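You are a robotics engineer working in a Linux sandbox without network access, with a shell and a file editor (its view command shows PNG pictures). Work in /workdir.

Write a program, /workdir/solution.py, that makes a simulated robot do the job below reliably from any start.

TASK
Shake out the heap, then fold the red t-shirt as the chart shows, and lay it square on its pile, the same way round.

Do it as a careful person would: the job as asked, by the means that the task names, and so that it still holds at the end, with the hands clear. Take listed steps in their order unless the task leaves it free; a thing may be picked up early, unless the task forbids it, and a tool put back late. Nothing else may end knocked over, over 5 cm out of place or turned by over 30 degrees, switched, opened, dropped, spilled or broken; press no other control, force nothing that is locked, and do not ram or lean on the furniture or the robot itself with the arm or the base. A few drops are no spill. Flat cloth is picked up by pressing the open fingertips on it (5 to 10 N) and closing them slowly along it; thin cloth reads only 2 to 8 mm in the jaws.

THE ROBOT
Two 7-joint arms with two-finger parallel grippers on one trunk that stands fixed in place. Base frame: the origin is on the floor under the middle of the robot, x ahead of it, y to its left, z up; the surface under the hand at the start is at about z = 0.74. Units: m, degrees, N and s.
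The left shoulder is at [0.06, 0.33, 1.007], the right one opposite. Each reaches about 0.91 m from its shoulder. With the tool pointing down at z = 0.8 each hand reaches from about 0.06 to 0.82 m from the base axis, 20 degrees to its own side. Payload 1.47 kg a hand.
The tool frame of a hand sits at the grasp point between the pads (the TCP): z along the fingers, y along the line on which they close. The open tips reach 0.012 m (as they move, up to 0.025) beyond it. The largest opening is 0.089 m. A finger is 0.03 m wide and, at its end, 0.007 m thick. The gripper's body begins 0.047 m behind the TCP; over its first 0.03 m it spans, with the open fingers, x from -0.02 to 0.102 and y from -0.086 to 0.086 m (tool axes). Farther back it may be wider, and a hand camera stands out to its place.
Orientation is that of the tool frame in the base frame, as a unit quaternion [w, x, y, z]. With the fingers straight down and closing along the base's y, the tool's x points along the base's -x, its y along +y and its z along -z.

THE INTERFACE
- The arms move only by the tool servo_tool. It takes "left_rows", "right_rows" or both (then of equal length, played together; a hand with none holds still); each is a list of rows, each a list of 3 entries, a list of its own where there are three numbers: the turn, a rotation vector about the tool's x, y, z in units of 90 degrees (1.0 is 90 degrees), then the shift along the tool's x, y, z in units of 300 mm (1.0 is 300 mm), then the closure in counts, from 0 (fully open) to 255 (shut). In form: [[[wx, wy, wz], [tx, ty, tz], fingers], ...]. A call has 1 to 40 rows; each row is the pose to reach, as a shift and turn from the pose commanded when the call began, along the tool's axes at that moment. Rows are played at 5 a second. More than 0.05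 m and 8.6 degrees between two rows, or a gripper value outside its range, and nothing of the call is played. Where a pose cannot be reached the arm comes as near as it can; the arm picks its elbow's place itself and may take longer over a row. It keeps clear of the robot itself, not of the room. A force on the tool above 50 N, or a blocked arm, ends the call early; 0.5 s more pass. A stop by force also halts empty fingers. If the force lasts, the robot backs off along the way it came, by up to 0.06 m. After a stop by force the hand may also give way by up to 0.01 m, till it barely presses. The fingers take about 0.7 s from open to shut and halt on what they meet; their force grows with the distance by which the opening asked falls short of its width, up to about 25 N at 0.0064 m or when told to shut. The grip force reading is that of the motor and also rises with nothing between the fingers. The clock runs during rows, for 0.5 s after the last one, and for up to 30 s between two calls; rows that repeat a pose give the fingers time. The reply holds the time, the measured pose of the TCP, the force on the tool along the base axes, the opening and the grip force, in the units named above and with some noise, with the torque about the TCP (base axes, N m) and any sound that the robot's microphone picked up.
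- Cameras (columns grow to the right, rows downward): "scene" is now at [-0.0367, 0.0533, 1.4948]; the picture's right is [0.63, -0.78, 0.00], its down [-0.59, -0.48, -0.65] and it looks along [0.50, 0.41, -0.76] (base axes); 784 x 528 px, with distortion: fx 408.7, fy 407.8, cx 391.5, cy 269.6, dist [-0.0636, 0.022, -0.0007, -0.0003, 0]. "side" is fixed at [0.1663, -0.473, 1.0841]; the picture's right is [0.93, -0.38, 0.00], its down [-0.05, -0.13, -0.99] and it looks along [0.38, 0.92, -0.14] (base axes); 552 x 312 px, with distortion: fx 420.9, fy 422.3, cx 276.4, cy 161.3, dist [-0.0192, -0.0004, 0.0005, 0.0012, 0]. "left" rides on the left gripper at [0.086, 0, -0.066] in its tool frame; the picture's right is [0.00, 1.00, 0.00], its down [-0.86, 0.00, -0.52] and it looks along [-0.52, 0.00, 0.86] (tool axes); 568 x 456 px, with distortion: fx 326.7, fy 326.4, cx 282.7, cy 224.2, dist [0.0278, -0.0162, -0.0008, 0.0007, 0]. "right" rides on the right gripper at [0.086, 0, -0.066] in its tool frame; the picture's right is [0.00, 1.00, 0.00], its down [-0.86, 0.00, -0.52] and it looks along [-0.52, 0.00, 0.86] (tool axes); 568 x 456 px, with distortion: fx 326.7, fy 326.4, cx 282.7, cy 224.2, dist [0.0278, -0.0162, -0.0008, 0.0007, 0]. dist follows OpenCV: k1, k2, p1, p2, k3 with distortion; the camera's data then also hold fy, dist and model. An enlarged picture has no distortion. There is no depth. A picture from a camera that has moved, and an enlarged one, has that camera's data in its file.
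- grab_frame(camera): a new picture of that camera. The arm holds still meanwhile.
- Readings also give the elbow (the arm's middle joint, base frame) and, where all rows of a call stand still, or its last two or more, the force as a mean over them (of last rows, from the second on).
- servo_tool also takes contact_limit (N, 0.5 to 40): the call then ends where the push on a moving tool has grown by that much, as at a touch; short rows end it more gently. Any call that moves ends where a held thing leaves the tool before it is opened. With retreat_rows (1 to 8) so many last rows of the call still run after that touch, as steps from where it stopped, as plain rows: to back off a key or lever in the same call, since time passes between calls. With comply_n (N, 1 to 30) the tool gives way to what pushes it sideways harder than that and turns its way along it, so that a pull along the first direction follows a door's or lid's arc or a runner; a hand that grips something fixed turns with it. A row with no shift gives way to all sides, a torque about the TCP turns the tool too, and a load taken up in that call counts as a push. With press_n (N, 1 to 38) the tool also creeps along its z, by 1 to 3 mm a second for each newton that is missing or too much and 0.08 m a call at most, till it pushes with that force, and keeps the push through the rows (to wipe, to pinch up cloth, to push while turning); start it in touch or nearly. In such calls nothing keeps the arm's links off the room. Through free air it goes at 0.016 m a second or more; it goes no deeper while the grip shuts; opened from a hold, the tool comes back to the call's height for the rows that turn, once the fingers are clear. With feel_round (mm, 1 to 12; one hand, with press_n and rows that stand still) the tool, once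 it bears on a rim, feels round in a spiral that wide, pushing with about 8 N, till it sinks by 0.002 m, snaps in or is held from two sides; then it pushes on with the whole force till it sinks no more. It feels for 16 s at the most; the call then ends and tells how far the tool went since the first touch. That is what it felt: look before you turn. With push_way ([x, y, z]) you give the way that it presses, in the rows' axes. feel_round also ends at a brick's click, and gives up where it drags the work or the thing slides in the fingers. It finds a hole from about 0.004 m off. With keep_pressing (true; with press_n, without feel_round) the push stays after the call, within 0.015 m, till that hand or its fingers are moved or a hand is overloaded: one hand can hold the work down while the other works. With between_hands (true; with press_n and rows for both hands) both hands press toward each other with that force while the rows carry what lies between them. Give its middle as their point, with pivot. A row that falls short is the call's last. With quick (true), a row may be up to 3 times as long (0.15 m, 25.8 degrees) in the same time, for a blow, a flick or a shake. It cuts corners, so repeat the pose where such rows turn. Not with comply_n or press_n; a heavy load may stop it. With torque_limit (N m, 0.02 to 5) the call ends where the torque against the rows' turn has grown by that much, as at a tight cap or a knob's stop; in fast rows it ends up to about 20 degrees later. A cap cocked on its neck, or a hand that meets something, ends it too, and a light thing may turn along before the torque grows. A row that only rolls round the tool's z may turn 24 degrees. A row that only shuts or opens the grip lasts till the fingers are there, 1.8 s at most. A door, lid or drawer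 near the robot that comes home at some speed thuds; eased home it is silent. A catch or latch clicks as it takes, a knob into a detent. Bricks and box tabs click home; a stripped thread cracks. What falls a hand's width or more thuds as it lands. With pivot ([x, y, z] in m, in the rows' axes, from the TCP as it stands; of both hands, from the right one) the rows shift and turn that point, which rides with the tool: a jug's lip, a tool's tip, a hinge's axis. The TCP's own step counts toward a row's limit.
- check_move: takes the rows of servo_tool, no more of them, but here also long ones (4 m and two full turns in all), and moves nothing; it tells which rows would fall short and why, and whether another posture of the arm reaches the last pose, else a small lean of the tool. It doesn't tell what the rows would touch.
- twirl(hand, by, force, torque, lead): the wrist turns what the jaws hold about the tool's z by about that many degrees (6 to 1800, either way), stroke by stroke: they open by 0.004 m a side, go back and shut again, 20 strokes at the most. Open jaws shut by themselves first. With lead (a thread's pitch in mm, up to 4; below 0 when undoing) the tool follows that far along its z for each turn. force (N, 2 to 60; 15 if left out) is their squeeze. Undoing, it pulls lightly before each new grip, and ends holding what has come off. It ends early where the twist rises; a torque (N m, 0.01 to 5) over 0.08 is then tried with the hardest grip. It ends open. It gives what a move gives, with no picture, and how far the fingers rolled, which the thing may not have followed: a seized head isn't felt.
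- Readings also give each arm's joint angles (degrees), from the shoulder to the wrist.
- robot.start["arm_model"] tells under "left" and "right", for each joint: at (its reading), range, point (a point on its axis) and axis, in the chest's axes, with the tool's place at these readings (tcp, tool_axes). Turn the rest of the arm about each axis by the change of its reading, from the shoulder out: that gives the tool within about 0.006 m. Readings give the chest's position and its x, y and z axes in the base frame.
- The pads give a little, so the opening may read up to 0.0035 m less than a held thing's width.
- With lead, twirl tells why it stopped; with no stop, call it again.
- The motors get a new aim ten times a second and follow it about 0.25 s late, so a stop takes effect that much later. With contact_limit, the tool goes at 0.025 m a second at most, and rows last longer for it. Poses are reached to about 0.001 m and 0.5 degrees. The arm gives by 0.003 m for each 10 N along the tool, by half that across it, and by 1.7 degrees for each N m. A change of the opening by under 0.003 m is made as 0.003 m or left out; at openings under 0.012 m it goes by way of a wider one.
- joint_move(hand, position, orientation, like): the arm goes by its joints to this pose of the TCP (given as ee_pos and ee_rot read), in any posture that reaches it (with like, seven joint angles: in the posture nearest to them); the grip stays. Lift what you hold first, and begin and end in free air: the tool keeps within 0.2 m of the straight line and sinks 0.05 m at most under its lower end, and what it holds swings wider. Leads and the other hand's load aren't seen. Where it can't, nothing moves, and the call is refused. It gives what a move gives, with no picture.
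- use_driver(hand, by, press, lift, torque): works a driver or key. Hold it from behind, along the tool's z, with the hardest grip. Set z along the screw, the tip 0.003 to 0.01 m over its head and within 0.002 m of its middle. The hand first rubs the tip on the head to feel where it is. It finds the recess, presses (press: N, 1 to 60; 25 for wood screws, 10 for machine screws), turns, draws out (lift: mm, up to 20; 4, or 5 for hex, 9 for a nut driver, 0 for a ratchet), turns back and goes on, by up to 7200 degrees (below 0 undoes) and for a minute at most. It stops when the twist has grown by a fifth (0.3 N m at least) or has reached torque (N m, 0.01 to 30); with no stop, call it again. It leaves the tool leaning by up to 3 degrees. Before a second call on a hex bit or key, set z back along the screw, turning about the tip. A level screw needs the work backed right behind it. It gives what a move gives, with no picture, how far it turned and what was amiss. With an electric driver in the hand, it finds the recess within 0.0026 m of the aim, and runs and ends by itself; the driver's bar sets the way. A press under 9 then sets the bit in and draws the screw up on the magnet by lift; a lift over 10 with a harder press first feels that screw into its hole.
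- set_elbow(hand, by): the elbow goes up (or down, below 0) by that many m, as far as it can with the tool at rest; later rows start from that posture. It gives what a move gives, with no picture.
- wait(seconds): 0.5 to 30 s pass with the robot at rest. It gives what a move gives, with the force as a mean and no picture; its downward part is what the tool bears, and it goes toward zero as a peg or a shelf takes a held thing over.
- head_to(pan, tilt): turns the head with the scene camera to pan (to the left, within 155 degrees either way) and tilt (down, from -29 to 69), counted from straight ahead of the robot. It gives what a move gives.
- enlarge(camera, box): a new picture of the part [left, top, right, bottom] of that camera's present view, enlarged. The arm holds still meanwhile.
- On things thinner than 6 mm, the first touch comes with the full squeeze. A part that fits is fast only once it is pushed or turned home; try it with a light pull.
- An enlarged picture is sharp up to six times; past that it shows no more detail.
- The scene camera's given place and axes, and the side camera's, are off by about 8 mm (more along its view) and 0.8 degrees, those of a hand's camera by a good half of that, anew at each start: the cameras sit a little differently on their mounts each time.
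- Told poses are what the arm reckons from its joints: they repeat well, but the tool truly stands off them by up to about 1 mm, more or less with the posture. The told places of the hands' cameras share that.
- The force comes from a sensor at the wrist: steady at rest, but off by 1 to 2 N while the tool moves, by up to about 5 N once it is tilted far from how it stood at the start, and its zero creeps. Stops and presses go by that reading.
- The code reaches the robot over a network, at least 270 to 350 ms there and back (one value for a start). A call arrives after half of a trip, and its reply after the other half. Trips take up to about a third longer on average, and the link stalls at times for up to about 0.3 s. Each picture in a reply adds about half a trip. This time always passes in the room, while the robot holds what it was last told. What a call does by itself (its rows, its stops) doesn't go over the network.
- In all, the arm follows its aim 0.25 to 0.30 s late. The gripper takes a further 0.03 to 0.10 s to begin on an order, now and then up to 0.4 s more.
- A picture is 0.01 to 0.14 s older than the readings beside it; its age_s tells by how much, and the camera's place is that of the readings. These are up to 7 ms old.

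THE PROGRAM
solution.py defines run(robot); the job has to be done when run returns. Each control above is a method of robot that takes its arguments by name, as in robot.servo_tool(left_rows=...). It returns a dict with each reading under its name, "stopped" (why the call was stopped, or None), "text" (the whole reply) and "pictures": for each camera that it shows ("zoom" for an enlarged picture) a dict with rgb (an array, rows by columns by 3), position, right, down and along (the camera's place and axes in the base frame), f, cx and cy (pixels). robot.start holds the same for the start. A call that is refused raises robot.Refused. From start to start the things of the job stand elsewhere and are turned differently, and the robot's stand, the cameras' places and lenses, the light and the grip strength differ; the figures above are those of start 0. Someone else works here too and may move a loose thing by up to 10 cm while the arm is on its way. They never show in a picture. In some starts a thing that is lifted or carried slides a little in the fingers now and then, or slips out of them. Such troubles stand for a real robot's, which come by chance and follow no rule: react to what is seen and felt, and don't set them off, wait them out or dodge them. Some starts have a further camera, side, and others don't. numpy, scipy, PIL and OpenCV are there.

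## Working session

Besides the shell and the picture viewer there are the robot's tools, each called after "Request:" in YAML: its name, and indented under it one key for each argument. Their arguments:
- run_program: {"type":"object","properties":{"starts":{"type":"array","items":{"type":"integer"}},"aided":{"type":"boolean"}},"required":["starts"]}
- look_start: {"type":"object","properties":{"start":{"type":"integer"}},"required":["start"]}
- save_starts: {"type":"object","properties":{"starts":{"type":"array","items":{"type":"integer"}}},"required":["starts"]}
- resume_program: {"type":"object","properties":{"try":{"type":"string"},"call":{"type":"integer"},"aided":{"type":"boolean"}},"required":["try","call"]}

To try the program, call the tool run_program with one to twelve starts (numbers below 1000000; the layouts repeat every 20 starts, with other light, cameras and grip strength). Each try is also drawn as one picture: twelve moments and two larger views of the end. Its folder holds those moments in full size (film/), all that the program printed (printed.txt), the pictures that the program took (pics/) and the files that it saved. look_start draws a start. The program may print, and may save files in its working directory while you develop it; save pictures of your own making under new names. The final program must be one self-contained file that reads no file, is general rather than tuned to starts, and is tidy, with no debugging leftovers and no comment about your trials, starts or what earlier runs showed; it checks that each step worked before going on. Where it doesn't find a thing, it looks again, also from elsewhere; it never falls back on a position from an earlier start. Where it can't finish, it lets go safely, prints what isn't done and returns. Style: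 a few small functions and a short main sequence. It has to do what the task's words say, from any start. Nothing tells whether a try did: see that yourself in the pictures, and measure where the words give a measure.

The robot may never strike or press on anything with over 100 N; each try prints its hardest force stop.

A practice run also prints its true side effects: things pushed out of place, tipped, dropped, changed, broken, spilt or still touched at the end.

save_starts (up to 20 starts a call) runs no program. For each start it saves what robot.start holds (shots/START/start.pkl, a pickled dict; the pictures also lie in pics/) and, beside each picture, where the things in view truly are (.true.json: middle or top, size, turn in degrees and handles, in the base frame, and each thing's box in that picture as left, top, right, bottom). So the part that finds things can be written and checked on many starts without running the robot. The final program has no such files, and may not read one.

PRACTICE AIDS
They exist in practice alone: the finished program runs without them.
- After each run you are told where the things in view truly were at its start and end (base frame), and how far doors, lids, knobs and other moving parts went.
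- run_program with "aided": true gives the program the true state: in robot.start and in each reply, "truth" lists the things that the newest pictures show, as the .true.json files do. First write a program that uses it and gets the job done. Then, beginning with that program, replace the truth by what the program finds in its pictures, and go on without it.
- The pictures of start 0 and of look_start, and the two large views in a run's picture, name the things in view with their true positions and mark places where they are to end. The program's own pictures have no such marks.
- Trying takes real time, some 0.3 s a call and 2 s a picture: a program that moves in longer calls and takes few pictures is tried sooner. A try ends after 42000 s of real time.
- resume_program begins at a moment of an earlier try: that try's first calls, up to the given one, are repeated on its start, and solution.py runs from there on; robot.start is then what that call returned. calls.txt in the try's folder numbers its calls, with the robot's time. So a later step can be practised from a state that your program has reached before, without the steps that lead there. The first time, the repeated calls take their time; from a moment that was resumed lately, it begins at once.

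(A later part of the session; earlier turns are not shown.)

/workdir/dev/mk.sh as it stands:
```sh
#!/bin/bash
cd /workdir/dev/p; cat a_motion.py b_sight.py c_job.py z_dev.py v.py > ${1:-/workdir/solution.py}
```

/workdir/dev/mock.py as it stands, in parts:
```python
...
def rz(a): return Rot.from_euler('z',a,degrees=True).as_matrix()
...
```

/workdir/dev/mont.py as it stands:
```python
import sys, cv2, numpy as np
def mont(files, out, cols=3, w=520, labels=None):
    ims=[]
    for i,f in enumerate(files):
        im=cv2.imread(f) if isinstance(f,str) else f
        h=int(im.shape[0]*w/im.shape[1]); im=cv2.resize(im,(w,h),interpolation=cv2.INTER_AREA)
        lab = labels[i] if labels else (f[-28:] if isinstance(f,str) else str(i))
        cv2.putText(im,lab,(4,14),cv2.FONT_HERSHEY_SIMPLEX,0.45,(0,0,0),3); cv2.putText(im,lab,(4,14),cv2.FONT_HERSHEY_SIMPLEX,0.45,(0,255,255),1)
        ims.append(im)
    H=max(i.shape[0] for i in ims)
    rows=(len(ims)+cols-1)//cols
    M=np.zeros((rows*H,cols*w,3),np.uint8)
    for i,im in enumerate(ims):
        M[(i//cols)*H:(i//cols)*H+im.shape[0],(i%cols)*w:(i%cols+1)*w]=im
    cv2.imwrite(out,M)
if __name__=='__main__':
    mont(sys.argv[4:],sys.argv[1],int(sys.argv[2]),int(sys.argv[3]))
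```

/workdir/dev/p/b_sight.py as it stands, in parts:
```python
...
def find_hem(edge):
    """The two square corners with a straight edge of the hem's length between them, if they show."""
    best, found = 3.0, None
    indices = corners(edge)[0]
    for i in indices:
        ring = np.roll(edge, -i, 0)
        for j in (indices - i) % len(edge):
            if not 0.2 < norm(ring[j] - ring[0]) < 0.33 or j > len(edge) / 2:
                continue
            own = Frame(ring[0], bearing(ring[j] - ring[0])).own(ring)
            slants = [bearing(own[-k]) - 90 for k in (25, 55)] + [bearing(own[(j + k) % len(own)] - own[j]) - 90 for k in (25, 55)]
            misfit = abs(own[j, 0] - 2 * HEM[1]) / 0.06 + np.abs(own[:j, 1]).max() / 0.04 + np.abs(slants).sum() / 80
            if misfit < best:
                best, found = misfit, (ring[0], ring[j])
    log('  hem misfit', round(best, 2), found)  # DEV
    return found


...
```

```bash
cd /workdir; cat dev/mock.py; ls runs; ls dev
```

```text
"""Stand-in robot + cloth + cameras for development."""
import sys, os, pickle, json, runpy, time, numpy as np, cv2
sys.path.insert(0,'/workdir/dev')
from kin import *
from cloth import *
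from scipy.spatial.transform import Slerp
H=('left','right')
GS=[0,80,130,170,210,255]
ext=lambda g:float(np.interp(g,GS,[0.0122,0.0208,0.0237,0.0249,0.0253,0.0245])); opn=lambda g:float(np.interp(g,GS,[0.089,0.061,0.0435,0.0296,0.0155,0]))
g_of=lambda o:float(np.interp(-o,[-0.089,-0.061,-0.0435,-0.0296,-0.0155,0],GS))
def rz(a): return Rot.from_euler('z',a,degrees=True).as_matrix()
def texture():
    t=np.zeros((2,450,480,3),np.uint8); t[:]=(178,52,46); px=lambda p:np.int32(np.round(np.array(p)*[1000,-1000]+[240,10]))
    for k in (0,1):
        cv2.line(t[k],px((-.15,-.407)),px((.15,-.407)),(150,40,38),2); cv2.ellipse(t[k],px((0,0)),(62,55 if k==0 else 30),0,0,180,(150,40,38),2)
    cv2.fillPoly(t[0],[px([(-.023,-.085),(.023,-.085),(.01,-.137),(-.01,-.137)])],(225,210,195)); cv2.circle(t[0],px((0,-.147)),11,(205,165,50),-1)
    cv2.putText(t[0],'JUNIORS',px((-.042,-.192)),0,0.66,(220,195,180),3); return t
TEX=texture()
BOXT=i32([[0,1,3],[0,3,2],[4,5,7],[4,7,6],[0,1,5],[0,5,4],[2,3,7],[2,7,6],[0,2,6],[0,6,4],[1,3,7],[1,7,5]]); BOXV=np.array([[x,y,z] for z in(-1,1) for y in(-1,1) for x in(-1,1)],float)
def heap(c,seed):
    rng=np.random.default_rng(seed); X=c.P*[1,1,c.h*0.55]+[0,0.17,0.003]; like=seed<100
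    if seed%2 and not like: X=X*[-1,1,-1]+[0,0,0.006]
    c.set(X+ORG); c.boxes([]); go=lambda n:[c.advance() for _ in range(n)]
    if like:
        ks=[np.linalg.norm(c.P[:,:2]-[k*0.2,-0.146+rng.uniform(-.02,.02)],axis=1)<0.016 for k in(-1,1)]
        for v,n in (((-0.01,0,0.3),120),((0,0,0),40),((-0.005,0.02,-0.3),112)):
            for k,m in zip((-1,1),ks): c.w[m]=0; c.kv[m,:3]=np.array(v)*[k,1,1]
            go(n)
    else:
        k=np.linalg.norm(c.P[:,:2]-[rng.uniform(-.1,.1),rng.uniform(-.3,-.1)],axis=1)<0.012; c.w[k]=0
        for v,n in ((0.3,110),(-0.25,100)): c.kv[k,2]=v; go(n)
    c.w[:]=1; c.kv[:]=0; go(100)
    X=c.X-ORG; X[:,:2]-=X[:,:2].mean(0); return X@rz(120).T
class Refused(Exception): pass
class Mock:
    Refused=Refused
    def __init__(s,i,seed=0,turn=None,state=None,slip=0,**kw):
        s.rng=np.random.default_rng(i*100+seed); s.start=pickle.load(open(f'/workdir/shots/{i%20}/start.pkl','rb')); s.pics0=s.start['pictures']; s.slip=slip
        s.things=json.load(open(f'/workdir/shots/{i%20}/pics/000_scene.true.json'))['things']
        s.pile=[t for t in s.things if t['name'].startswith(('folded','shirt board'))]
        s.c=Cloth(**{**dict(bend=0.012),**kw}); s.t=0; s.n=0; s.head=s.start['head pan, tilt']; s.head0=list(s.head); s.film=[]; s.maxf=0; s.calm=0; s.busy=0
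        if state is None:
            f=f'/workdir/dev/heap{seed}.npy'
            if not os.path.exists(f): np.save(f,heap(s.c,seed))
            if turn is None: turn=0
            state=np.load(f)@rz(turn).T+[0.44,0.43,0.74]
        s.c.set(state)
        s.q={h:np.array(s.start[h+'_joint angles']) for h in H}; s.cmd={h:fk(h,s.q[h]) for h in H}; s.cur={h:[np.r_[s.cmd[h][0],s.cmd[h][1].ravel()]]*2 for h in H}
        s.g={h:0. for h in H}; s.gc={h:0. for h in H}; s.held={h:None for h in H}; s.under={h:None for h in H}; s.gmax={h:255 for h in H}; s.fb={}
        s.cerr={k:(s.rng.normal(0,0.0025,3),Rot.from_rotvec(s.rng.normal(0,0.0045,3)).as_matrix()) for k in('left','right','scene','side')}
        s.pb=[(np.array(t['centre'])*[1,1,0]+[0,0,np.mean(t['foot_top_z'])],rz(t['yaw']),np.r_[t['size'][:2],np.ptp(t['foot_top_z'])]/2,np.zeros(3),0.6,True) for t in s.pile]
        s.start.update(s.reply()); s.start['pictures']={k:s.render(k) for k in s.pics0}
    def pose(s,h):
        a=s.cur[h][1]; U,_,V=np.linalg.svd(a[3:].reshape(3,3)); return a[:3].copy(),U@V
    def fingers(s,h):
        p,R=s.pose(h); o=opn(s.g[h]); L=ext(s.g[h])
        return [(p+R@[0,k*(o/2+0.0035),L-0.025],R,np.array([0.014,0.0035,0.025])) for k in(-1,1)]
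    def ground(s,p):
        z=0.74
        for o,R,hs,*_ in s.pb:
            if np.all(np.abs((p-o)@R)[:2]<hs[:2]): z=max(z,o[2]+hs[2])
        return z
    def low(s,h):
        pts=np.concatenate([o+(BOXV[4:]*hs)@R.T for o,R,hs in s.fingers(h)]); return min(p[2]-s.ground(p) for p in pts)
    def layers(s,ids):
        if not len(ids): return 0
        from scipy.sparse.csgraph import connected_components
        P=s.c.P[ids]*[1,1,0.1]; return connected_components(np.linalg.norm(P[:,None]-P,axis=2)<0.02)[0]
    def tick(s,aim):
        c=s.c; dt=0.01; s.t+=dt; X=None; bs=list(s.pb); c.kv[:]=0; near=False; c.lift=None
        for h in H:
            a,b=s.cur[h]; a=a+(np.r_[aim[h][0],aim[h][1].ravel()]-a)*0.1; b=b+(a-b)*0.1; s.cur[h]=[a,b]
            if X is None: X=c.X
            if s.held[h] is None and np.abs(X-b[:3]).max(1).min()>0.09:
                s.g[h]+=np.clip(s.gc[h]-s.g[h],-3.6,3.6); s.fb[h]=None
                if b[2]<0.83: s.maxf=max(s.maxf,-s.low(h)*3300)
                continue
            near=True; p,R=s.pose(h); g0=s.g[h]; s.g[h]=min(g0+np.clip(s.gc[h]-g0,-3.6,3.6),s.gmax[h]); g=s.g[h]; fb=s.fingers(h); old=s.fb.get(h) or fb; s.fb[h]=fb
            if p[2]<0.83: s.maxf=max(s.maxf,-s.low(h)*3300)
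            L=(X-p)@R; o=opn(g); e=ext(g)
            if g>g0 and s.held[h] is None:
                if s.under[h] is None:
                    s.under[h]=[]
                    for k in(-1,1):
                        m=(np.abs(L[:,0])<0.019)&(np.abs(L[:,1]*k-o/2-0.0035)<0.0075)&(L[:,2]>e-0.004)&(L[:,2]<e+0.03); ids=np.nonzero(m)[0]
                        tipz=(p+R@[0,k*(o/2+0.0035),e])[2]
                        ids=ids[X[ids,2]>tipz-0.012] if len(ids) and X[ids,2].max()>tipz-0.0035 else ids[:0]
                        s.under[h].append((k,ids,X[ids]-(p+R@[0,k*o/2,e])))
                for k,ids,rel in s.under[h]:
                    c.w[ids]=0; c.kv[ids,:2]=((p+R@[0,k*o/2,e]+rel-X[ids])/dt*0.5)[:,:2]
                mid=np.nonzero((np.abs(L[:,0])<0.019)&(np.abs(L[:,1])<o/2)&(L[:,2]>e-0.04)&(L[:,2]<e+0.012))[0]; c.v[mid,2]+=0.14*(L[mid,2]>e-0.008)
                ins=mid[L[mid,2]<e+0.002]; n=s.layers(ins)
                if o<=max(0.006,n*0.0038) and len(ins):
                    for k,ids,rel in s.under[h]: c.w[ids]=1
                    s.under[h]=None; s.held[h]=(ins,L[ins]); s.gmax[h]=g; s.thick=getattr(s,'thick',{}); s.thick[h]=max(0.0033,n*0.002)
            if s.under[h] is not None and (g<g0 or g>=254 or s.low(h)>0.03):
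                for k,ids,rel in s.under[h]: c.w[ids]=1
                s.under[h]=None
            if s.held[h] is not None:
                ids,rel=s.held[h]
                if g<s.gmax[h]-8 or s.rng.random()<s.slip*dt: c.w[ids]=1; s.held[h]=None; s.gmax[h]=255
                else: c.w[ids]=0; c.kv[ids,:3]=(p+rel@R.T-X[ids])/dt
            for (o1,R1,hs),(o0,_,_) in zip(fb,old): bs.append((o0,R1,hs,(o1-o0)/dt,0.5,False))
        if near or s.calm<30:
            c.boxes(bs); c.advance(); s.busy+=dt; s.calm=s.calm+1 if np.percentile(np.abs(c.v[::7]).max(1),98)<0.012 else 0
        if s.filming and round(s.t*100)%50==0 and (near or s.calm<30): s.film.append(s.view())
    filming=False
    def idle(s,t):
        for _ in range(int(t*100)): s.tick(s.cmd)
    def truth(s):
        c=s.c; X=c.X; r=lambda p:np.round(p,3).tolist()
        return [dict(name='red t-shirt',centre=r(X.mean(0)),top_z=r(X[:,2].max()),lies_open=0,neck=r(X[c.vid(0,-.014)]),own_corners=[r(X[c.vid(u*k,v)]) for u,v in(HALF[5],HALF[2]) for k in(-1,1)])]+s.pile
    def reply(s,stopped=None):
        r={'time':round(s.t,1),'stopped':stopped,'text':'','pictures':{},'head pan, tilt':s.head}; T=np.zeros(3)
        if all(s.held[h] is not None for h in H):
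            a,b=[s.held[h][0] for h in H]; X=s.c.X; ex=(np.linalg.norm(X[a][:,None]-X[b],axis=2)-np.linalg.norm(s.c.P[a][:,None,:2]-s.c.P[b][:,:2],axis=2)).max()
            d=X[a].mean(0)-X[b].mean(0); T=d/np.linalg.norm(d)*max(0,ex)*350
        for h in H:
            P,R=s.pose(h); q=Rot.from_matrix(R).as_quat(); f=T*(1 if h=='right' else -1)+[0,0,max(0,0.003-s.low(h))*2000]+s.rng.normal(0,0.4,3)
            r.update({h+'_ee_pos':P.round(4).tolist(),h+'_ee_rot':[q[3],q[0],q[1],q[2]],h+'_joint angles':s.q[h].round(1).tolist(),h+'_ft_force':f.round(1).tolist(),h+'_mean force':f.round(1).tolist(),
                      h+'_opening':round(s.thick[h] if s.held[h] is not None else opn(s.g[h]),4),h+'_grip_force':20.0*(s.g[h]>200)})
        r['truth']=s.truth(); return r
    def rows(s,h,rows,quick):
        k=3 if quick else 1; p0,R0=s.cmd[h]; out=[(p0,R0,s.gc[h])]; q=s.q[h]; bad=None
        if not 1<=len(rows)<=40: raise Refused('rows')
        for i,(w,t,g) in enumerate(rows):
            p=p0+R0@np.array(t)*0.3; R=R0@Rot.from_rotvec(np.array(w)*np.pi/2).as_matrix()
            if k<9 and quick is not None and (np.linalg.norm(p-out[-1][0])>0.05*k or np.degrees(Rot.from_matrix(out[-1][1].T@R).magnitude())>8.6*k or not 0<=g<=255): raise Refused(f'row {i} too long')
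            q2,e=ik(h,p,R,q,40); out.append((p,R,g))
            if e>0.003 and not bad: bad=f'{h} hand would fall short: row {i+1} by {e:.3f} at {p.round(3)} q {q2.round()}'
            if np.abs(q2-q).max()>45 and quick is not None: print('  MOCK joint jump',h,round(s.t,1),q.round(),q2.round())
            q=q2
        return out,q,bad
    def check_move(s,**kw):
        s.idle(0.35); bad=[s.rows(h,kw[h+'_rows'],None)[2] for h in H if kw.get(h+'_rows')]
        return {'text':'; '.join(b for b in bad if b) or 'All rows can be reached','stopped':None}
    def servo_tool(s,quick=False,contact_limit=None,press_n=None,**kw):
        tr={}; s.n+=1
        for h in H:
            if kw.get(h+'_rows'):
                tr[h],s.q[h],bad=s.rows(h,kw[h+'_rows'],quick)
                if bad: print('  MOCK',round(s.t,1),bad)
        s.idle(0.18); had={h:s.held[h] is not None for h in H}; stop=None; aim=dict(s.cmd); creep={h:0 for h in H}
        for i in range(len(next(iter(tr.values())))-1):
            n=20
            if contact_limit: n=max(20,int(max(np.linalg.norm(t[i+1][0]-t[i][0]) for t in tr.values())/0.025*100))
            if all(np.allclose(t[i][0],t[i+1][0],atol=1e-5) for t in tr.values()): n=max(n,int(max(abs(t[i+1][2]-s.g[h])*(s.held[h] is None or t[i+1][2]<s.g[h]) for h,t in tr.items())/3.6))
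            for k in range(1,n+1):
                for h,t in tr.items():
                    a,b=t[i],t[i+1]; aim[h]=(a[0]+(b[0]-a[0])*k/n,a[1]+(b[1]-a[1])*k/n); s.gc[h]=a[2]+(b[2]-a[2])*k/n
                if press_n:
                    for h,t in tr.items():
                        if t[i+1][2]<=t[i][2]: creep[h]+=np.clip((s.low(h)-0.0005-0.0012*s.stack(h))*2,-0.02,0.02)*0.01
                        aim[h]=(aim[h][0]+aim[h][1][:,2]*creep[h],aim[h][1])
                s.tick(aim)
                if contact_limit and any(s.low(h)<0.003+0.0015*s.stack(h)-contact_limit/2000 for h in tr): stop='contact'; break
                if any(had[h] and s.held[h] is None and s.gc[h]>250 for h in H): stop='the held thing left the tool'; break
            if stop: break
        for h,t in tr.items(): s.cmd[h]=s.pose(h) if stop else aim[h]
        s.idle(0.5); r=s.reply(stop); s.idle(0.18); return r
    def stack(s,h):
        p,R=s.pose(h); L=(s.c.X-p)@R; return max(0,s.layers(np.nonzero((np.abs(L[:,0])<0.019)&(np.abs(L[:,1])<opn(s.g[h])/2+0.01)&(np.abs(L[:,2])<0.06))[0])-2)
    def joint_move(s,hand,position,orientation,like=None):
        o=orientation; R=Rot.from_quat([o[1],o[2],o[3],o[0]]).as_matrix(); q,e=ik(hand,np.array(position),R,like if like is not None else s.q[hand],300)
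        if e>0.002: raise Refused('joint_move short')
        s.q[hand]=q; s.cmd[hand]=(np.array(position),R); s.cur[hand]=[np.r_[position,R.ravel()]]*2; s.t+=3; s.idle(0.8); return s.reply()
    def head_to(s,pan,tilt): s.head=[pan,tilt]; s.idle(1.3); return s.reply()
    def wait(s,seconds): s.idle(seconds+0.35); return s.reply()
    def camera(s,k):
        p={a:b for a,b in s.pics0[k].items() if a!='rgb'}; p['dist']=np.zeros(5); p['fy']=p['f']
        if k in H:
            P,R=s.pose(k); p.update(position=P+R@[0.086,0,-0.066],right=R@[0,1,0],down=R@[-0.8555,0,-0.5179],along=R@[-0.5179,0,0.8555])
        if k=='scene':
            R=Rot.from_euler('ZY',s.head,degrees=True).as_matrix(); p.update(along=R[:,0],right=-R[:,1],down=-R[:,2])
        return p,s.pics0[k]['rgb'].shape[:2]
    def draw(s,o,A,f,cx,cy,hh,ww,hide=None):
        zb=np.zeros((hh,ww),'f'); out=np.zeros((hh,ww,4),'f')
        def put(V,T,at):
            d=(V-o)@A; z=np.where(d[:,2]>0.01,1/np.maximum(d[:,2],0.01),-1); RAST(v4(np.c_[f*d[:,0]*z+cx,f*d[:,1]*z+cy,z]),f32(at),i32(T),len(T),zb,out,ww,hh)
        c=s.c; X=c.X; N=np.cross(X[c.T[:,1]]-X[c.T[:,0]],X[c.T[:,2]]-X[c.T[:,0]]); N/=np.linalg.norm(N,axis=1)[:,None]+1e-12
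        at=np.zeros((len(c.T),3,4)); at[...,:2]=c.P[c.T][...,:2]; at[...,2]=(0.55+0.45*np.abs(N@[-0.3,-0.1,0.95]))[:,None]; at[...,3]=1+c.side[:,None]; put(X,c.T,at)
        for j,(b,R,hs,*_) in enumerate(s.pb):
            at=np.zeros((12,3,4)); at[...,:2]=(BOXV*hs)[BOXT][...,:2]-[0,hs[1]]; at[...,2]=np.r_[1,1,1,1,[0.6]*8][:,None]; at[...,3]=1 if hs[0]<0.1 else 3; put(b+(BOXV*hs)@R.T,BOXT,at)
        for h in H:
            P,R=s.pose(h)
            for b,R,hs in s.fingers(h)+([(P+R@[0,0,-0.13],R,np.array([0.03,0.05,0.085]))] if h!=hide else []): put(b+(BOXV*hs)@R.T,BOXT,np.tile([0,0,1,4.],(12,3,1)))
        u,v=np.meshgrid(np.arange(ww),np.arange(hh)); d=np.stack([(u-cx)/f,(v-cy)/f,np.ones((hh,ww))],-1)@A.T; G=o+d*((0.74-o[2])/np.minimum(d[...,2:],-1e-3))
        im=np.where(((G[...,0]>0.19)&(G[...,0]<1)&(G[...,1]>-0.1)&(G[...,1]<1.2))[...,None],np.array([205,172,122.])*(1+0.03*np.sin(G[...,:1]*700+np.sin(G[...,1:2]*40)*3)),[150,88,52.])
        k=np.round(out[...,3]).astype(int); m=(k==1)|(k==2)
        im[m]=TEX[k[m]-1,np.clip((10-out[...,1][m]*1000).astype(int),0,449),np.clip((out[...,0][m]*1000+240).astype(int),0,479)]*out[...,2][m][:,None]; im[k==3]=(150,105,60); im[k==4]=(25,22,20)
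        D=np.where(k>0,(o+d/np.maximum(zb,1e-3)[...,None])[...,2],0.74).astype('f'); D[k==4]=0.74
        im*=np.clip(1-45*(cv2.GaussianBlur(D,(0,0),2.5)-D),0.55,1.04)[...,None]
        return np.clip(cv2.GaussianBlur(im,(0,0),0.6)+s.rng.normal(0,1.5,im.shape),0,255).astype(np.uint8)
    def render(s,k):
        p,(hh,ww)=s.camera(k); dp,dR=s.cerr[k]; A=np.stack([p['right'],p['down'],p['along']],1)
        p['rgb']=s.draw(p['position']+A@dp,A@dR,p['f'],p['cx'],p['cy'],hh,ww,k); return p
    def view(s,o=(-0.15,-0.1,1.25),t=(0.44,0.38,0.85),f=330,hh=240,ww=300):
        a=np.array(t)-o; a/=np.linalg.norm(a); r=np.cross(a,[0,0,1]); r/=np.linalg.norm(r)
        im=s.draw(np.array(o),np.stack([r,np.cross(a,r),a],1),f,ww/2,hh/2,hh,ww)[:,:,::-1].copy(); cv2.putText(im,'%.1f'%s.t,(2,12),0,0.4,(255,255,255),1); return im
    def above(s,xy=(0.45,0.45),span=0.66,n=330):
        return s.draw(np.array([*xy,5.74]),np.array([[0,-1,0],[-1,0,0],[0,0,-1.]]),n/span*5,n/2,n/2,n,n)[:,:,::-1].copy()
    def grab_frame(s,camera):
        p=s.render(camera); s.idle(0.45); s.n+=1
        if camera=='left': s.shots.append(s.above((0.45,0.38),0.8,320)); np.save(f'state{len(s.shots):02d}.npy',s.c.X)
        cv2.imwrite(f'{s.n:03d}_{camera}.png',p['rgb'][:,:,::-1]); return {'pictures':{camera:p},'truth':s.truth(),'stopped':None,'text':''}
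    shots=None
    def score(s):
        t=max(s.pile,key=lambda t:t['centre'][2]); R=rz(t['yaw']); L=(s.c.X-t['centre'])@R; lo,hi=L.min(0),L.max(0); nk=L[s.c.vid(0,-.014)]; pr=s.c.vid(0,-0.12)
        return dict(edges_mm=np.round(np.r_[-lo[:2],hi[:2]]*1000-[94.5,114.5]*2).tolist(),top=round(float(s.c.X[:,2].max()),3),neck=nk[:2].round(3).tolist(),chest_z=round(float(s.c.X[pr,2]),3),maxf=round(s.maxf),t=round(s.t),busy=round(s.busy))
def trial(i,seed=0,turn=0,prog='/workdir/solution.py',film=False,**kw):
    from mont import mont
    d=f'/tmp/m/{i}_{seed}_{turn}'; os.system(f'rm -rf {d}'); os.makedirs(d); os.chdir(d); m=Mock(i,seed,turn,**kw); m.shots=[]; m.filming=film; t=time.time()
    try: runpy.run_path(prog)['run'](m)
    finally:
        m.shots.append(m.above((0.45,0.38),0.8,320)); mont(m.shots,d+'/all.png',6,260); np.save('end.npy',m.c.X)
        if film: mont(m.film,d+'/film.png',8,200,['']*len(m.film))
        print('trial',i,seed,turn,m.score(),'real',round(time.time()-t))
    return m
if __name__=='__main__':
    for a in sys.argv[1:]: trial(*map(int,a.split(',')),film=bool(os.environ.get('FILM')))
002_start0
003_start0
004_start0
004_start1
004_start10
004_start11
004_start2
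004_start3
004_start4
004_start5
004_start6
004_start7
004_start8
004_start9
005_start0
005_start1
005_start10
005_start11
005_start2
005_start3
005_start4
005_start5
005_start6
005_start7
005_start8
005_start9
006_start0
007_start0
cloth.py
e1.py
e2.py
e3.py
e4.py
jit.py
kin.py
lib.py
m1.png
m2.png
mk.sh
mock.py
mock0.py
mont.py
ov.py
p
t.py
vis.py
```

```bash
cd /workdir; sed -i 's/best, found = 3.0, None/best, found = 2.4, None/' dev/p/b_sight.py; dev/mk.sh; (timeout 550 python3 dev/mock.py 0,0,0 > /tmp/o1.txt 2>&1 &) ; timeout 550 python3 dev/mock.py 1,1,180 > /tmp/o2.txt 2>&1; sleep 5; cat /tmp/o1.txt /tmp/o2.txt
```

```text
trial 1 1 180 {'edges_mm': [311.0, -263.0, -155.0, 279.0], 'top': 0.781, 'neck': [-0.255, 0.216], 'chest_z': 0.744, 'maxf': 4, 't': 41, 'busy': 20} real 33
Traceback (most recent call last):
  File "/workdir/dev/mock.py", line 220, in <module>
    for a in sys.argv[1:]: trial(*map(int,a.split(',')),film=bool(os.environ.get('FILM')))
                           ~~~~~^^^^^^^^^^^^^^^^^^^^^^^^^^^^^^^^^^^^^^^^^^^^^^^^^^^^^^^^^^
  File "/workdir/dev/mock.py", line 213, in trial
    try: runpy.run_path(prog)['run'](m)
         ~~~~~~~~~~~~~~~~~~~~~~~~~~~^^^
  File "/workdir/solution.py", line 624, in run
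    mask = fold_sides(arms, eyes, frame, mask)
  File "/workdir/solution.py", line 561, in fold_sides
    fold_in(arms, frame, ray[np.flatnonzero(sample(mask * 1.0, frame.world(ray)) > 0.5)[-1]], bearing(root - cuff))
                             ~~~~~~~~~~~~~~~~~~~~~~~~~~~~~~~~~~~~~~~~~~~~~~~~~~~~~~~~~~^^^^
IndexError: index -1 is out of bounds for axis 0 with size 0
```

```bash
cd /workdir; sleep 45; cat /tmp/o1.txt; cut -c1-230 /tmp/m/1_1_180/log.txt
```

```text
{'asym': 1, 'press': 0, 'shake': 0.04, 'hem_in': 0.022, 'swing': 1, 'gap': 0.032, 'inset': 0.018, 'par': 0, 'lean': 30, 'strip_in': 0.022, 'hands': 2, 'rise': 0.1, 'end': -1, 'dig': 15}
  t10.2 r1 n3  |l [0.44  0.25  1.255] e0 F[-0.6, 0.9, 0.1] o0.089 q[3, -29, 8, 103, -1, 82, 11] |r [ 0.4  -0.22  1.07] e0 F[0.2, 0.2, 0.1] o0.089 q[19, -23, -1, 121, 0, 82, -2]
      truth [[0.308, 0.532, 0.741], [0.463, 0.277, 0.741], [0.361, 0.64, 0.744], [0.597, 0.258, 0.741]] neck [0.466, 0.44, 0.741] open 0 top 0.77 {}
  t12.9 r1 n7 {'quick': True} |l [0.391 0.049 1.185] e0 F[0.1, 0.7, 0.4] o0.089 q[36, -18, -6, 104, 20, 81, -60] |r [ 0.4  -0.22  1.07] e0 F[0.1, -0.4, 0.2] o0.089 q[19, -23, -1, 121, 0, 82, -2]
      truth [[0.308, 0.532, 0.741], [0.463, 0.277, 0.741], [0.361, 0.64, 0.744], [0.597, 0.258, 0.741]] neck [0.466, 0.44, 0.741] open 0 top 0.77 {}
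  t16.2 r1 n10 {'quick': True} |l [0.398 0.066 1.185] e0 F[-0.2, -0.2, 0.4] o0.089 q[31, -8, 19, 91, -22, 96, 89] |r [ 0.4  -0.22  1.07] e0 F[0.1, 0.5, -0.3] o0.089 q[19, -23, -1, 121, 0, 82, -2]
      truth [[0.308, 0.532, 0.741], [0.463, 0.277, 0.741], [0.361, 0.64, 0.744], [0.597, 0.258, 0.741]] neck [0.466, 0.44, 0.741] open 0 top 0.77 {}
pile Pile(frame=Frame(origin=array([0.397, 0.061]), angle=np.float64(15.231694221496582)), size=array([0.245, 0.2  ]), height=np.float64(0.04902314583359313)) skew [ 0.013 -0.006]
  t18.7 r2 n6 {'quick': True} |l [0.45  0.47  1.255] e0 F[0.4, 0.5, 0.2] o0.089 q[26, -30, -31, 98, -13, 83, -7] |r [ 0.4  -0.22  1.07] e0 F[-0.1, 0.1, 0.4] o0.089 q[19, -23, -1, 121, 0, 82, -2]
      truth [[0.308, 0.532, 0.741], [0.463, 0.277, 0.741], [0.361, 0.64, 0.744], [0.597, 0.258, 0.741]] neck [0.466, 0.44, 0.741] open 0 top 0.77 {}
  hem misfit 2.12 (array([0.314, 0.53 ]), array([0.466, 0.283]))
  t22.8 r4 n14 {'quick': True} |l [0.344 0.525 0.758] e0 F[0.0, -0.2, 0.1] o0.0352 q[-28, -1, -6, 155, 0, 26, 87] |r [0.474 0.312 0.763] e0 F[-0.1, -0.0, 0.3] o0.0352 q[55, 59, 3, 62, -4, 42, -10]
  t24.1 r6 n2  |l [0.343 0.524 0.743] e0 F[-0.6, -0.0, 0.4] o0.0352 q[-29, 2, -5, 155, 0, 23, 87] |r [0.474 0.312 0.748] e0 F[-0.6, 0.3, 1.4] o0.0352 q[56, 61, 3, 62, -3, 40, -10]
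  t25.7 r8 n4  |l [0.358 0.534 0.741] e0 F[2.0, -3.4, 5.1] o0.016 q[-30, 5, -4, 152, 1, 24, 87] |r [0.484 0.308 0.745] e0 F[-1.4, 3.2, 8.8] o0.014 q[55, 61, 2, 62, -2, 39, -11]
  t28.4 r13 n9 {'quick': True} |l [0.455 0.524 1.259] e1 F[-2.4, -6.2, 0.1] o0.016 q[-26, 14, -1, 43, 0, 123, 48] |r [0.385 0.276 1.267] e1 F[2.1, 6.6, 0.2] o0.014 q[64, 18, -3, 58, 1, 64, 40]
  t30.9 r17 n8 {'quick': True} |l [0.456 0.524 1.26 ] e0 F[-1.9, -5.8, 0.9] o0.016 q[-26, 14, -1, 43, 0, 123, 48] |r [0.384 0.276 1.268] e0 F[2.3, 6.4, -0.3] o0.014 q[62, 18, 0, 58, 0, 64, 40]
      truth [[0.442, 0.546, 1.243], [0.354, 0.265, 1.258], [0.439, 0.565, 1.17], [0.392, 0.246, 1.151]] neck [0.43, 0.402, 1.143] open 0 top 1.29 {}
  print cells 0
  t35.4 r24 n16 {'quick': True} |l [0.655 0.479 0.748] e0 F[-0.8, -3.4, 0.1] o0.016 q[-17, 41, 3, 91, -3, 48, 62] |r [0.583 0.231 0.752] e1 F[0.6, 3.4, 0.2] o0.014 q[47, 60, -1, 62, 1, 39, 25]
  t37.6 r28 n7  |l [0.655 0.479 0.894] e1 F[0.6, 0.1, -0.6] o0.0352 q[-16, 30, 2, 84, -1, 66, 61] |r [0.577 0.223 0.897] e1 F[-0.1, -0.6, -0.2] o0.0352 q[47, 47, 0, 61, 0, 54, 25]
  t39.9 r31 n7 {'quick': True} |l [0.45  0.47  1.255] e0 F[0.4, 0.5, -0.4] o0.089 q[-17, -24, -6, 98, 7, 82, -22] |r [ 0.4  -0.22  1.07] e0 F[-0.2, -0.1, -0.7] o0.089 q[28, -24, -8, 121, -3, 83, 1]
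      truth [[0.647, 0.492, 0.774], [0.576, 0.236, 0.769], [0.636, 0.548, 0.768], [0.52, 0.186, 0.757]] neck [0.53, 0.359, 0.753] open 0 top 0.779 {}
place Frame(origin=array([0.235, 0.465]), angle=-16.0) frame Frame(origin=array([0.254, 0.445]), angle=np.float64(-17.628436630663547)) missing 0.2646204829562519 light 4
      truth [[0.643, 0.494, 0.77], [0.578, 0.236, 0.768], [0.637, 0.547, 0.769], [0.521, 0.186, 0.756]] neck [0.529, 0.36, 0.753] open 0 top 0.781 {}
```

View /tmp/m/1_1_180/all.png

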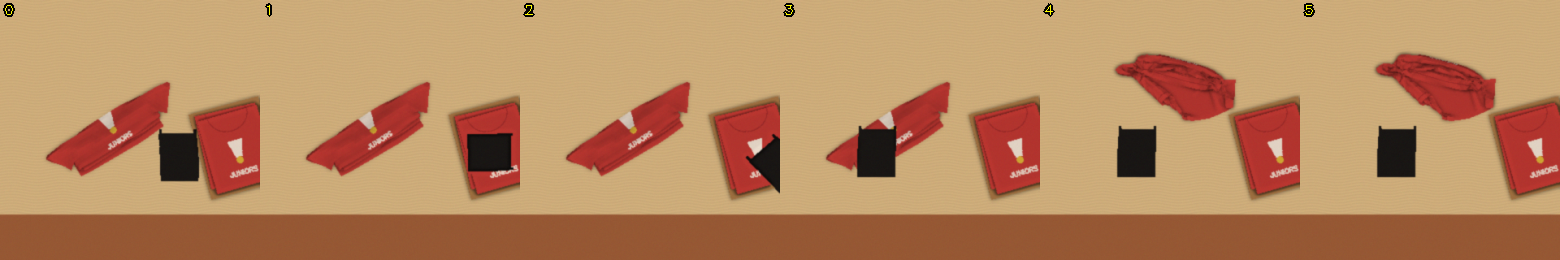

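```bash
cd /workdir; cat /tmp/o1.txt; pkill -f mock.py; python3 - <<'E'
import re
s=open('dev/mock.py').read()
s=s.replace("""    rng=np.random.default_rng(seed); X=c.P*[1,1,c.h*0.55]+[0,0.17,0.003]; like=seed<100
""","""    rng=np.random.default_rng(seed); X=c.P*[1,1,c.h*0.55]+[0,0.17,0.003]; like=seed<100
    if seed>=200:
        if seed%2: X=X*[-1,1,-1]+[0,0,0.006]
        return (X+[0,0.04,0])@rz(-105).T+[0.02,0.05,0]
""")
open('dev/mock.py','w').write(s)
E
cat dev/cloth.py | head -60
(timeout 570 python3 dev/mock.py 0,200,0 > /tmp/o1.txt 2>&1 &) ; timeout 570 python3 dev/mock.py 1,201,0 > /tmp/o2.txt 2>&1; sleep 5; cat /tmp/o1.txt /tmp/o2.txt
```

```text
"""Stand-in cloth model for development (XPBD, two sewn panels)."""
import numpy as np, cv2
from scipy.spatial import Delaunay, cKDTree
from jit import C
f32=lambda a:np.ascontiguousarray(a,np.float32); i32=lambda a:np.ascontiguousarray(a,np.int32)
v4=lambda a:f32(np.concatenate([a,np.zeros(np.shape(a)[:-1]+(1,))],-1))
HALF=np.array([(0.047,0),(0.125,-0.035),(0.228,-0.105),(0.176,-0.188),(0.15,-0.168),(0.15,-0.425)])
def mesh(h=0.0125):
    def seg(a,b): n=max(1,round(np.linalg.norm(b-a)/h)); return [a+(b-a)*k/n for k in range(n)]
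    P=[];T=[];side=[];key={}
    for sd,depth in ((0,0.04),(1,0.014)):
        n=5 if sd==0 else 4
        pts=[np.array([0.047*np.sin(t),-depth*np.cos(t)]) for t in np.linspace(0,np.pi/2,n+1)[:-1]] if sd==0 else [np.array([0.047*u,-depth*(1-u*u)]) for u in np.linspace(0,1,n+1)[:-1]]
        sewn=[False]*n
        for i,sw in enumerate([1,1,0,1,1]):
            q=seg(HALF[i],HALF[i+1]); pts+=q; sewn+=[True]+[bool(sw)]*(len(q)-1)
        q=seg(HALF[-1],np.array([0,HALF[-1,1]]))+[np.array([0,HALF[-1,1]])]; pts+=q; sewn+=[True]+[False]*(len(q)-1)
        pts=np.array(pts); B=np.r_[pts,pts[-2:0:-1]*[-1,1]]; sewn=sewn+sewn[-2:0:-1]; poly=f32(B*1000)
        G=np.array([((i+0.5*(j%2))*h,HALF[-1,1]+(j+0.0)*h*0.866) for i in range(-25,25) for j in range(1,45)])
        G=G[[cv2.pointPolygonTest(poly,(float(x*1000),float(y*1000)),True)>h*550 for x,y in G]]
        A=np.r_[B,G]
        for it in range(6):
            t=Delaunay(A).simplices; t=t[[cv2.pointPolygonTest(poly,tuple(map(float,A[k].mean(0)*1000)),True)>0.5 for k in t]]
            if it<5:
                S=np.zeros_like(A); c=np.zeros(len(A))
                for a in range(3): np.add.at(S,t[:,a],A[t].sum(1)-A[t[:,a]]); np.add.at(c,t[:,a],2)
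                A[len(B):]=(S/np.maximum(c,1)[:,None])[len(B):]
        ids=[]
        for i,p in enumerate(A):
            k=tuple(np.round(p,5)) if i<len(B) and sewn[i] else (sd,i)
            if k not in key: key[k]=len(P); P.append([p[0],p[1],0 if i<len(B) and sewn[i] else 1-2*sd])
            ids.append(key[k])
        t=np.array(ids)[t]; T+=list(t if sd==0 else t[:,::-1]); side+=[sd]*len(t)
    return np.array(P),np.array(T),np.array(side)
PT='''
        a=x[j0]; ab=x[j1]-a; ac=x[j2]-a; ap=p-a
        d1=dot(ab,ap); d2=dot(ac,ap); e1=dot(ab,ab); e2=dot(ab,ac); e3=dot(ac,ac)
        den=1.0/(e1*e3-e2*e2+1e-14); u=(e3*d1-e2*d2)*den; v=(e1*d2-e2*d1)*den
        if v<0.0: u=fmin(fmax(d1/e1,0.0),1.0); v=0.0
        elif u<0.0: v=fmin(fmax(d2/e3,0.0),1.0); u=0.0
        elif u+v>1.0: v=fmin(fmax((d2-d1+e1-e2)/(e1+e3-2.0*e2),0.0),1.0); u=1.0-v
        s=ap-ab*u-ac*v; dd=dot(s,s)
'''
EE='''
        a=x[i0]; ab=x[j0]-a; p=x[j1]; ac=x[j2]-p; ap=a-p
        e1=dot(ab,ab); e2=dot(ab,ac); e3=dot(ac,ac); d1=dot(ab,ap); d2=dot(ac,ap)
        u=fmin(fmax((e2*d2-d1*e3)/(e1*e3-e2*e2+1e-13),0.0),1.0); v=fmin(fmax((e2*u+d2)/e3,0.0),1.0); u=fmin(fmax((e2*v-d1)/e1,0.0),1.0)
        s=ap+ab*u-ac*v; dd=dot(s,s)
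'''
ind=lambda t,n:t.replace('\n','\n'+'    '*n)
BROAD=C(f'''def broad(x:V,uv:V,n:int,T:I,nt:int,E:I,ne:int,BE:I,nb:int,head:I,nxt:I,cand:I,cnt:I,R:float,cap:int):
    m=0
    for mode in range(2):
        for c in range(65536): head[c]=-1
        np=n
        if mode==1: np=nb
        for i in range(np):
            if mode==0: p=x[i]*62.5
            else: p=(x[BE[2*i]]+x[BE[2*i+1]])*31.25
            c=(toint(X(p))&63)+(toint(Y(p))&31)*64+(toint(Z(p))&31)*2048
trial 1 201 0 {'edges_mm': [437.0, -86.0, -200.0, 266.0], 'top': 0.775, 'neck': [-0.391, 0.018], 'chest_z': 0.743, 'maxf': 4, 't': 65, 'busy': 34} real 25
Traceback (most recent call last):
  File "/workdir/dev/mock.py", line 223, in <module>
    for a in sys.argv[1:]: trial(*map(int,a.split(',')),film=bool(os.environ.get('FILM')))
                           ~~~~~^^^^^^^^^^^^^^^^^^^^^^^^^^^^^^^^^^^^^^^^^^^^^^^^^^^^^^^^^^
  File "/workdir/dev/mock.py", line 216, in trial
    try: runpy.run_path(prog)['run'](m)
         ~~~~~~~~~~~~~~~~~~~~~~~~~~~^^^
  File "/workdir/solution.py", line 624, in run
    mask = fold_sides(arms, eyes, frame, mask)
  File "/workdir/solution.py", line 561, in fold_sides
    fold_in(arms, frame, ray[np.flatnonzero(sample(mask * 1.0, frame.world(ray)) > 0.5)[-1]], bearing(root - cuff))
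                             ~~~~~~~~~~~~~~~~~~~~~~~~~~~~~~~~~~~~~~~~~~~~~~~~~~~~~~~~~~^^^^
IndexError: index -1 is out of bounds for axis 0 with size 0
```

```bash
cd /workdir; sleep 60; cat /tmp/o1.txt; grep -v truth /tmp/m/1_201_0/log.txt | cut -c1-230 ; python3 dev/mont.py dev/m1.png 1 1560 /tmp/m/1_201_0/all.png /tmp/m/0_200_0/all.png
```

```text
trial 0 200 0 {'edges_mm': [21.0, 6.0, 24.0, -74.0], 'top': 0.843, 'neck': [-0.091, 0.008], 'chest_z': 0.822, 'maxf': 9, 't': 120, 'busy': 92} real 92
{'asym': 1, 'press': 0, 'shake': 0.04, 'hem_in': 0.022, 'swing': 1, 'gap': 0.032, 'inset': 0.018, 'par': 0, 'lean': 30, 'strip_in': 0.022, 'hands': 2, 'rise': 0.1, 'end': -1, 'dig': 15}
  t10.2 r0 n3  |l [0.44  0.25  1.255] e0 F[-0.3, 0.1, 0.0] o0.089 q[3, -29, 8, 103, -1, 82, 11] |r [ 0.4  -0.22  1.07] e0 F[-0.1, 0.6, -0.5] o0.089 q[19, -23, -1, 121, 0, 82, -2]
  t12.9 r1 n7 {'quick': True} |l [0.395 0.055 1.185] e0 F[0.8, -0.2, -0.3] o0.089 q[36, -18, -6, 104, 20, 81, -60] |r [ 0.4  -0.22  1.07] e0 F[0.2, 0.5, 0.2] o0.089 q[19, -23, -1, 121, 0, 82, -2]
  t16.2 r1 n10 {'quick': True} |l [0.402 0.071 1.185] e0 F[0.6, -0.3, 0.0] o0.089 q[30, -8, 19, 91, -22, 96, 89] |r [ 0.4  -0.22  1.07] e0 F[-0.1, -0.2, -0.2] o0.089 q[19, -23, -1, 121, 0, 82, -2]
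pile Pile(frame=Frame(origin=array([0.397, 0.061]), angle=np.float64(14.74356460571289)), size=array([0.242, 0.198]), height=np.float64(0.046615851589046686)) skew [0.004 0.002]
  t18.7 r1 n6 {'quick': True} |l [0.45  0.47  1.255] e0 F[0.4, 0.1, -0.8] o0.089 q[25, -30, -31, 98, -13, 83, -7] |r [ 0.4  -0.22  1.07] e0 F[0.1, -0.4, 0.4] o0.089 q[19, -23, -1, 121, 0, 82, -2]
  hem misfit 0.3 (array([0.3  , 0.673]), array([0.222, 0.395]))
  t22.6 r2 n13 {'quick': True} |l [0.316 0.648 0.758] e0 F[-0.1, 0.2, 0.3] o0.0352 q[-34, 9, -16, 142, 5, 30, 20] |r [0.249 0.408 0.761] e0 F[0.0, -0.1, -0.9] o0.0352 q[72, 59, 5, 63, -6, 41, 4]
  t23.9 r3 n2  |l [0.316 0.648 0.743] e0 F[0.6, 0.2, -0.1] o0.0352 q[-38, 11, -13, 142, 6, 27, 19] |r [0.249 0.408 0.746] e0 F[-0.4, 0.4, 2.2] o0.0352 q[73, 60, 4, 63, -6, 40, 4]
  t25.5 r4 n4  |l [0.333 0.643 0.741] e0 F[-0.3, -0.2, 5.1] o0.004 q[-39, 13, -10, 140, 5, 27, 22] |r [0.266 0.403 0.744] e0 F[0.1, -0.3, 6.3] o0.006 q[72, 61, 3, 63, -4, 40, 2]
  t28.4 r7 n10 {'quick': True} |l [0.454 0.52  1.259] e1 F[0.5, -0.9, -0.2] o0.004 q[-29, 12, 4, 45, -1, 122, 49] |r [0.385 0.28  1.267] e1 F[-0.3, 1.1, 0.5] o0.006 q[62, 18, -1, 59, 0, 62, -12]
  t29.5 r7 n1  |l [0.456 0.526 1.26 ] e0 F[-1.7, -5.1, 0.3] o0.004 q[-29, 14, 3, 43, -1, 123, 48] |r [0.384 0.274 1.268] e0 F[0.9, 6.2, -0.3] o0.006 q[62, 18, -1, 59, 0, 64, -12]
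  t31.9 r9 n8 {'quick': True} |l [0.456 0.526 1.26 ] e0 F[-2.2, -5.5, 0.1] o0.004 q[-26, 14, 0, 43, 0, 123, 48] |r [0.384 0.274 1.268] e0 F[1.7, 5.6, 0.3] o0.006 q[62, 18, 0, 59, 0, 64, -12]
  print cells 916
  t37.0 r12 n19 {'quick': True} |l [0.571 0.3   0.752] e0 F[-4.7, 0.1, -0.2] o0.004 q[-2, 25, 5, 119, -4, 37, 6] |r [0.309 0.3   0.752] e1 F[3.9, -0.1, 0.1] o0.006 q[69, 54, -1, 67, 0, 59, 68]
  t39.3 r14 n7  |l [0.571 0.3   0.894] e1 F[-0.3, 0.4, -0.1] o0.0352 q[0, 11, 4, 112, -1, 57, 4] |r [0.309 0.3   0.894] e1 F[-0.5, -0.1, 0.5] o0.0352 q[68, 47, 0, 56, 0, 77, 68]
  t41.8 r14 n8 {'quick': True} |l [0.45  0.47  1.255] e0 F[0.0, 0.2, 0.4] o0.089 q[-10, -24, -11, 98, 4, 82, -20] |r [ 0.4  -0.22  1.07] e0 F[-0.4, -0.0, -0.2] o0.089 q[39, -25, -16, 121, -7, 83, 5]
  hem misfit 0.61 (array([0.294, 0.293]), array([0.579, 0.282]))
  t45.5 r15 n12 {'quick': True} |l [0.315 0.314 0.758] e0 F[0.3, 0.0, 0.1] o0.0352 q[0, -18, 5, 172, 4, 26, -1] |r [0.56  0.305 0.765] e0 F[0.5, 0.1, 0.2] o0.0352 q[52, 63, 0, 60, 0, 29, 8]
  t46.7 r16 n2  |l [0.315 0.314 0.743] e0 F[-0.1, -0.3, -0.1] o0.0352 q[0, -14, 4, 172, 3, 22, 0] |r [0.56  0.305 0.75 ] e0 F[0.0, -0.2, 2.7] o0.0352 q[52, 65, 0, 60, 0, 28, 8]
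  t48.4 r17 n4  |l [0.316 0.331 0.741] e0 F[0.3, 0.4, 5.7] o0.008 q[-1, -13, 1, 172, 1, 21, -3] |r [0.552 0.313 0.747] e0 F[-0.0, 0.2, 8.1] o0.008 q[52, 66, 0, 59, 0, 28, 8]
  t51.8 r19 n13 {'quick': True} |l [0.452 0.514 1.26 ] e1 F[-2.3, -6.2, 0.3] o0.008 q[-12, 11, -18, 47, 4, 122, -133] |r [0.388 0.286 1.267] e1 F[2.2, 5.7, -0.2] o0.008 q[66, 18, -6, 59, 3, 61, 120]
  t54.3 r21 n8 {'quick': True} |l [0.453 0.514 1.26 ] e0 F[-1.8, -5.8, -0.4] o0.008 q[-21, 11, -5, 47, 1, 122, -132] |r [0.387 0.286 1.268] e0 F[2.0, 5.2, -0.2] o0.008 q[63, 18, -1, 59, 0, 60, 121]
  print cells 61
  t58.8 r23 n16 {'quick': True} |l [0.652 0.464 0.748] e1 F[-0.5, -2.5, 0.0] o0.008 q[-15, 40, 3, 93, -3, 47, -117] |r [0.587 0.236 0.751] e0 F[-0.1, 1.8, -0.3] o0.008 q[47, 61, -1, 61, 1, 39, 106]
  t61.1 r25 n7  |l [0.652 0.464 0.894] e1 F[0.2, 0.8, -0.1] o0.0352 q[-14, 29, 2, 86, -1, 65, -118] |r [0.579 0.228 0.896] e0 F[0.4, -0.3, -0.2] o0.0352 q[47, 48, 0, 61, 0, 52, 106]
  t63.5 r25 n8 {'quick': True} |l [0.45  0.47  1.255] e0 F[0.3, 0.0, 0.6] o0.089 q[-24, -23, -2, 98, 10, 82, -25] |r [ 0.4  -0.22  1.07] e0 F[-0.1, -0.6, 0.5] o0.089 q[24, -24, -4, 121, -2, 82, 0]
place Frame(origin=array([0.235, 0.46 ]), angle=-16.0) frame Frame(origin=array([0.22 , 0.464]), angle=np.float64(-16.671210367203553)) missing 0.07720103626247513 light 78
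```

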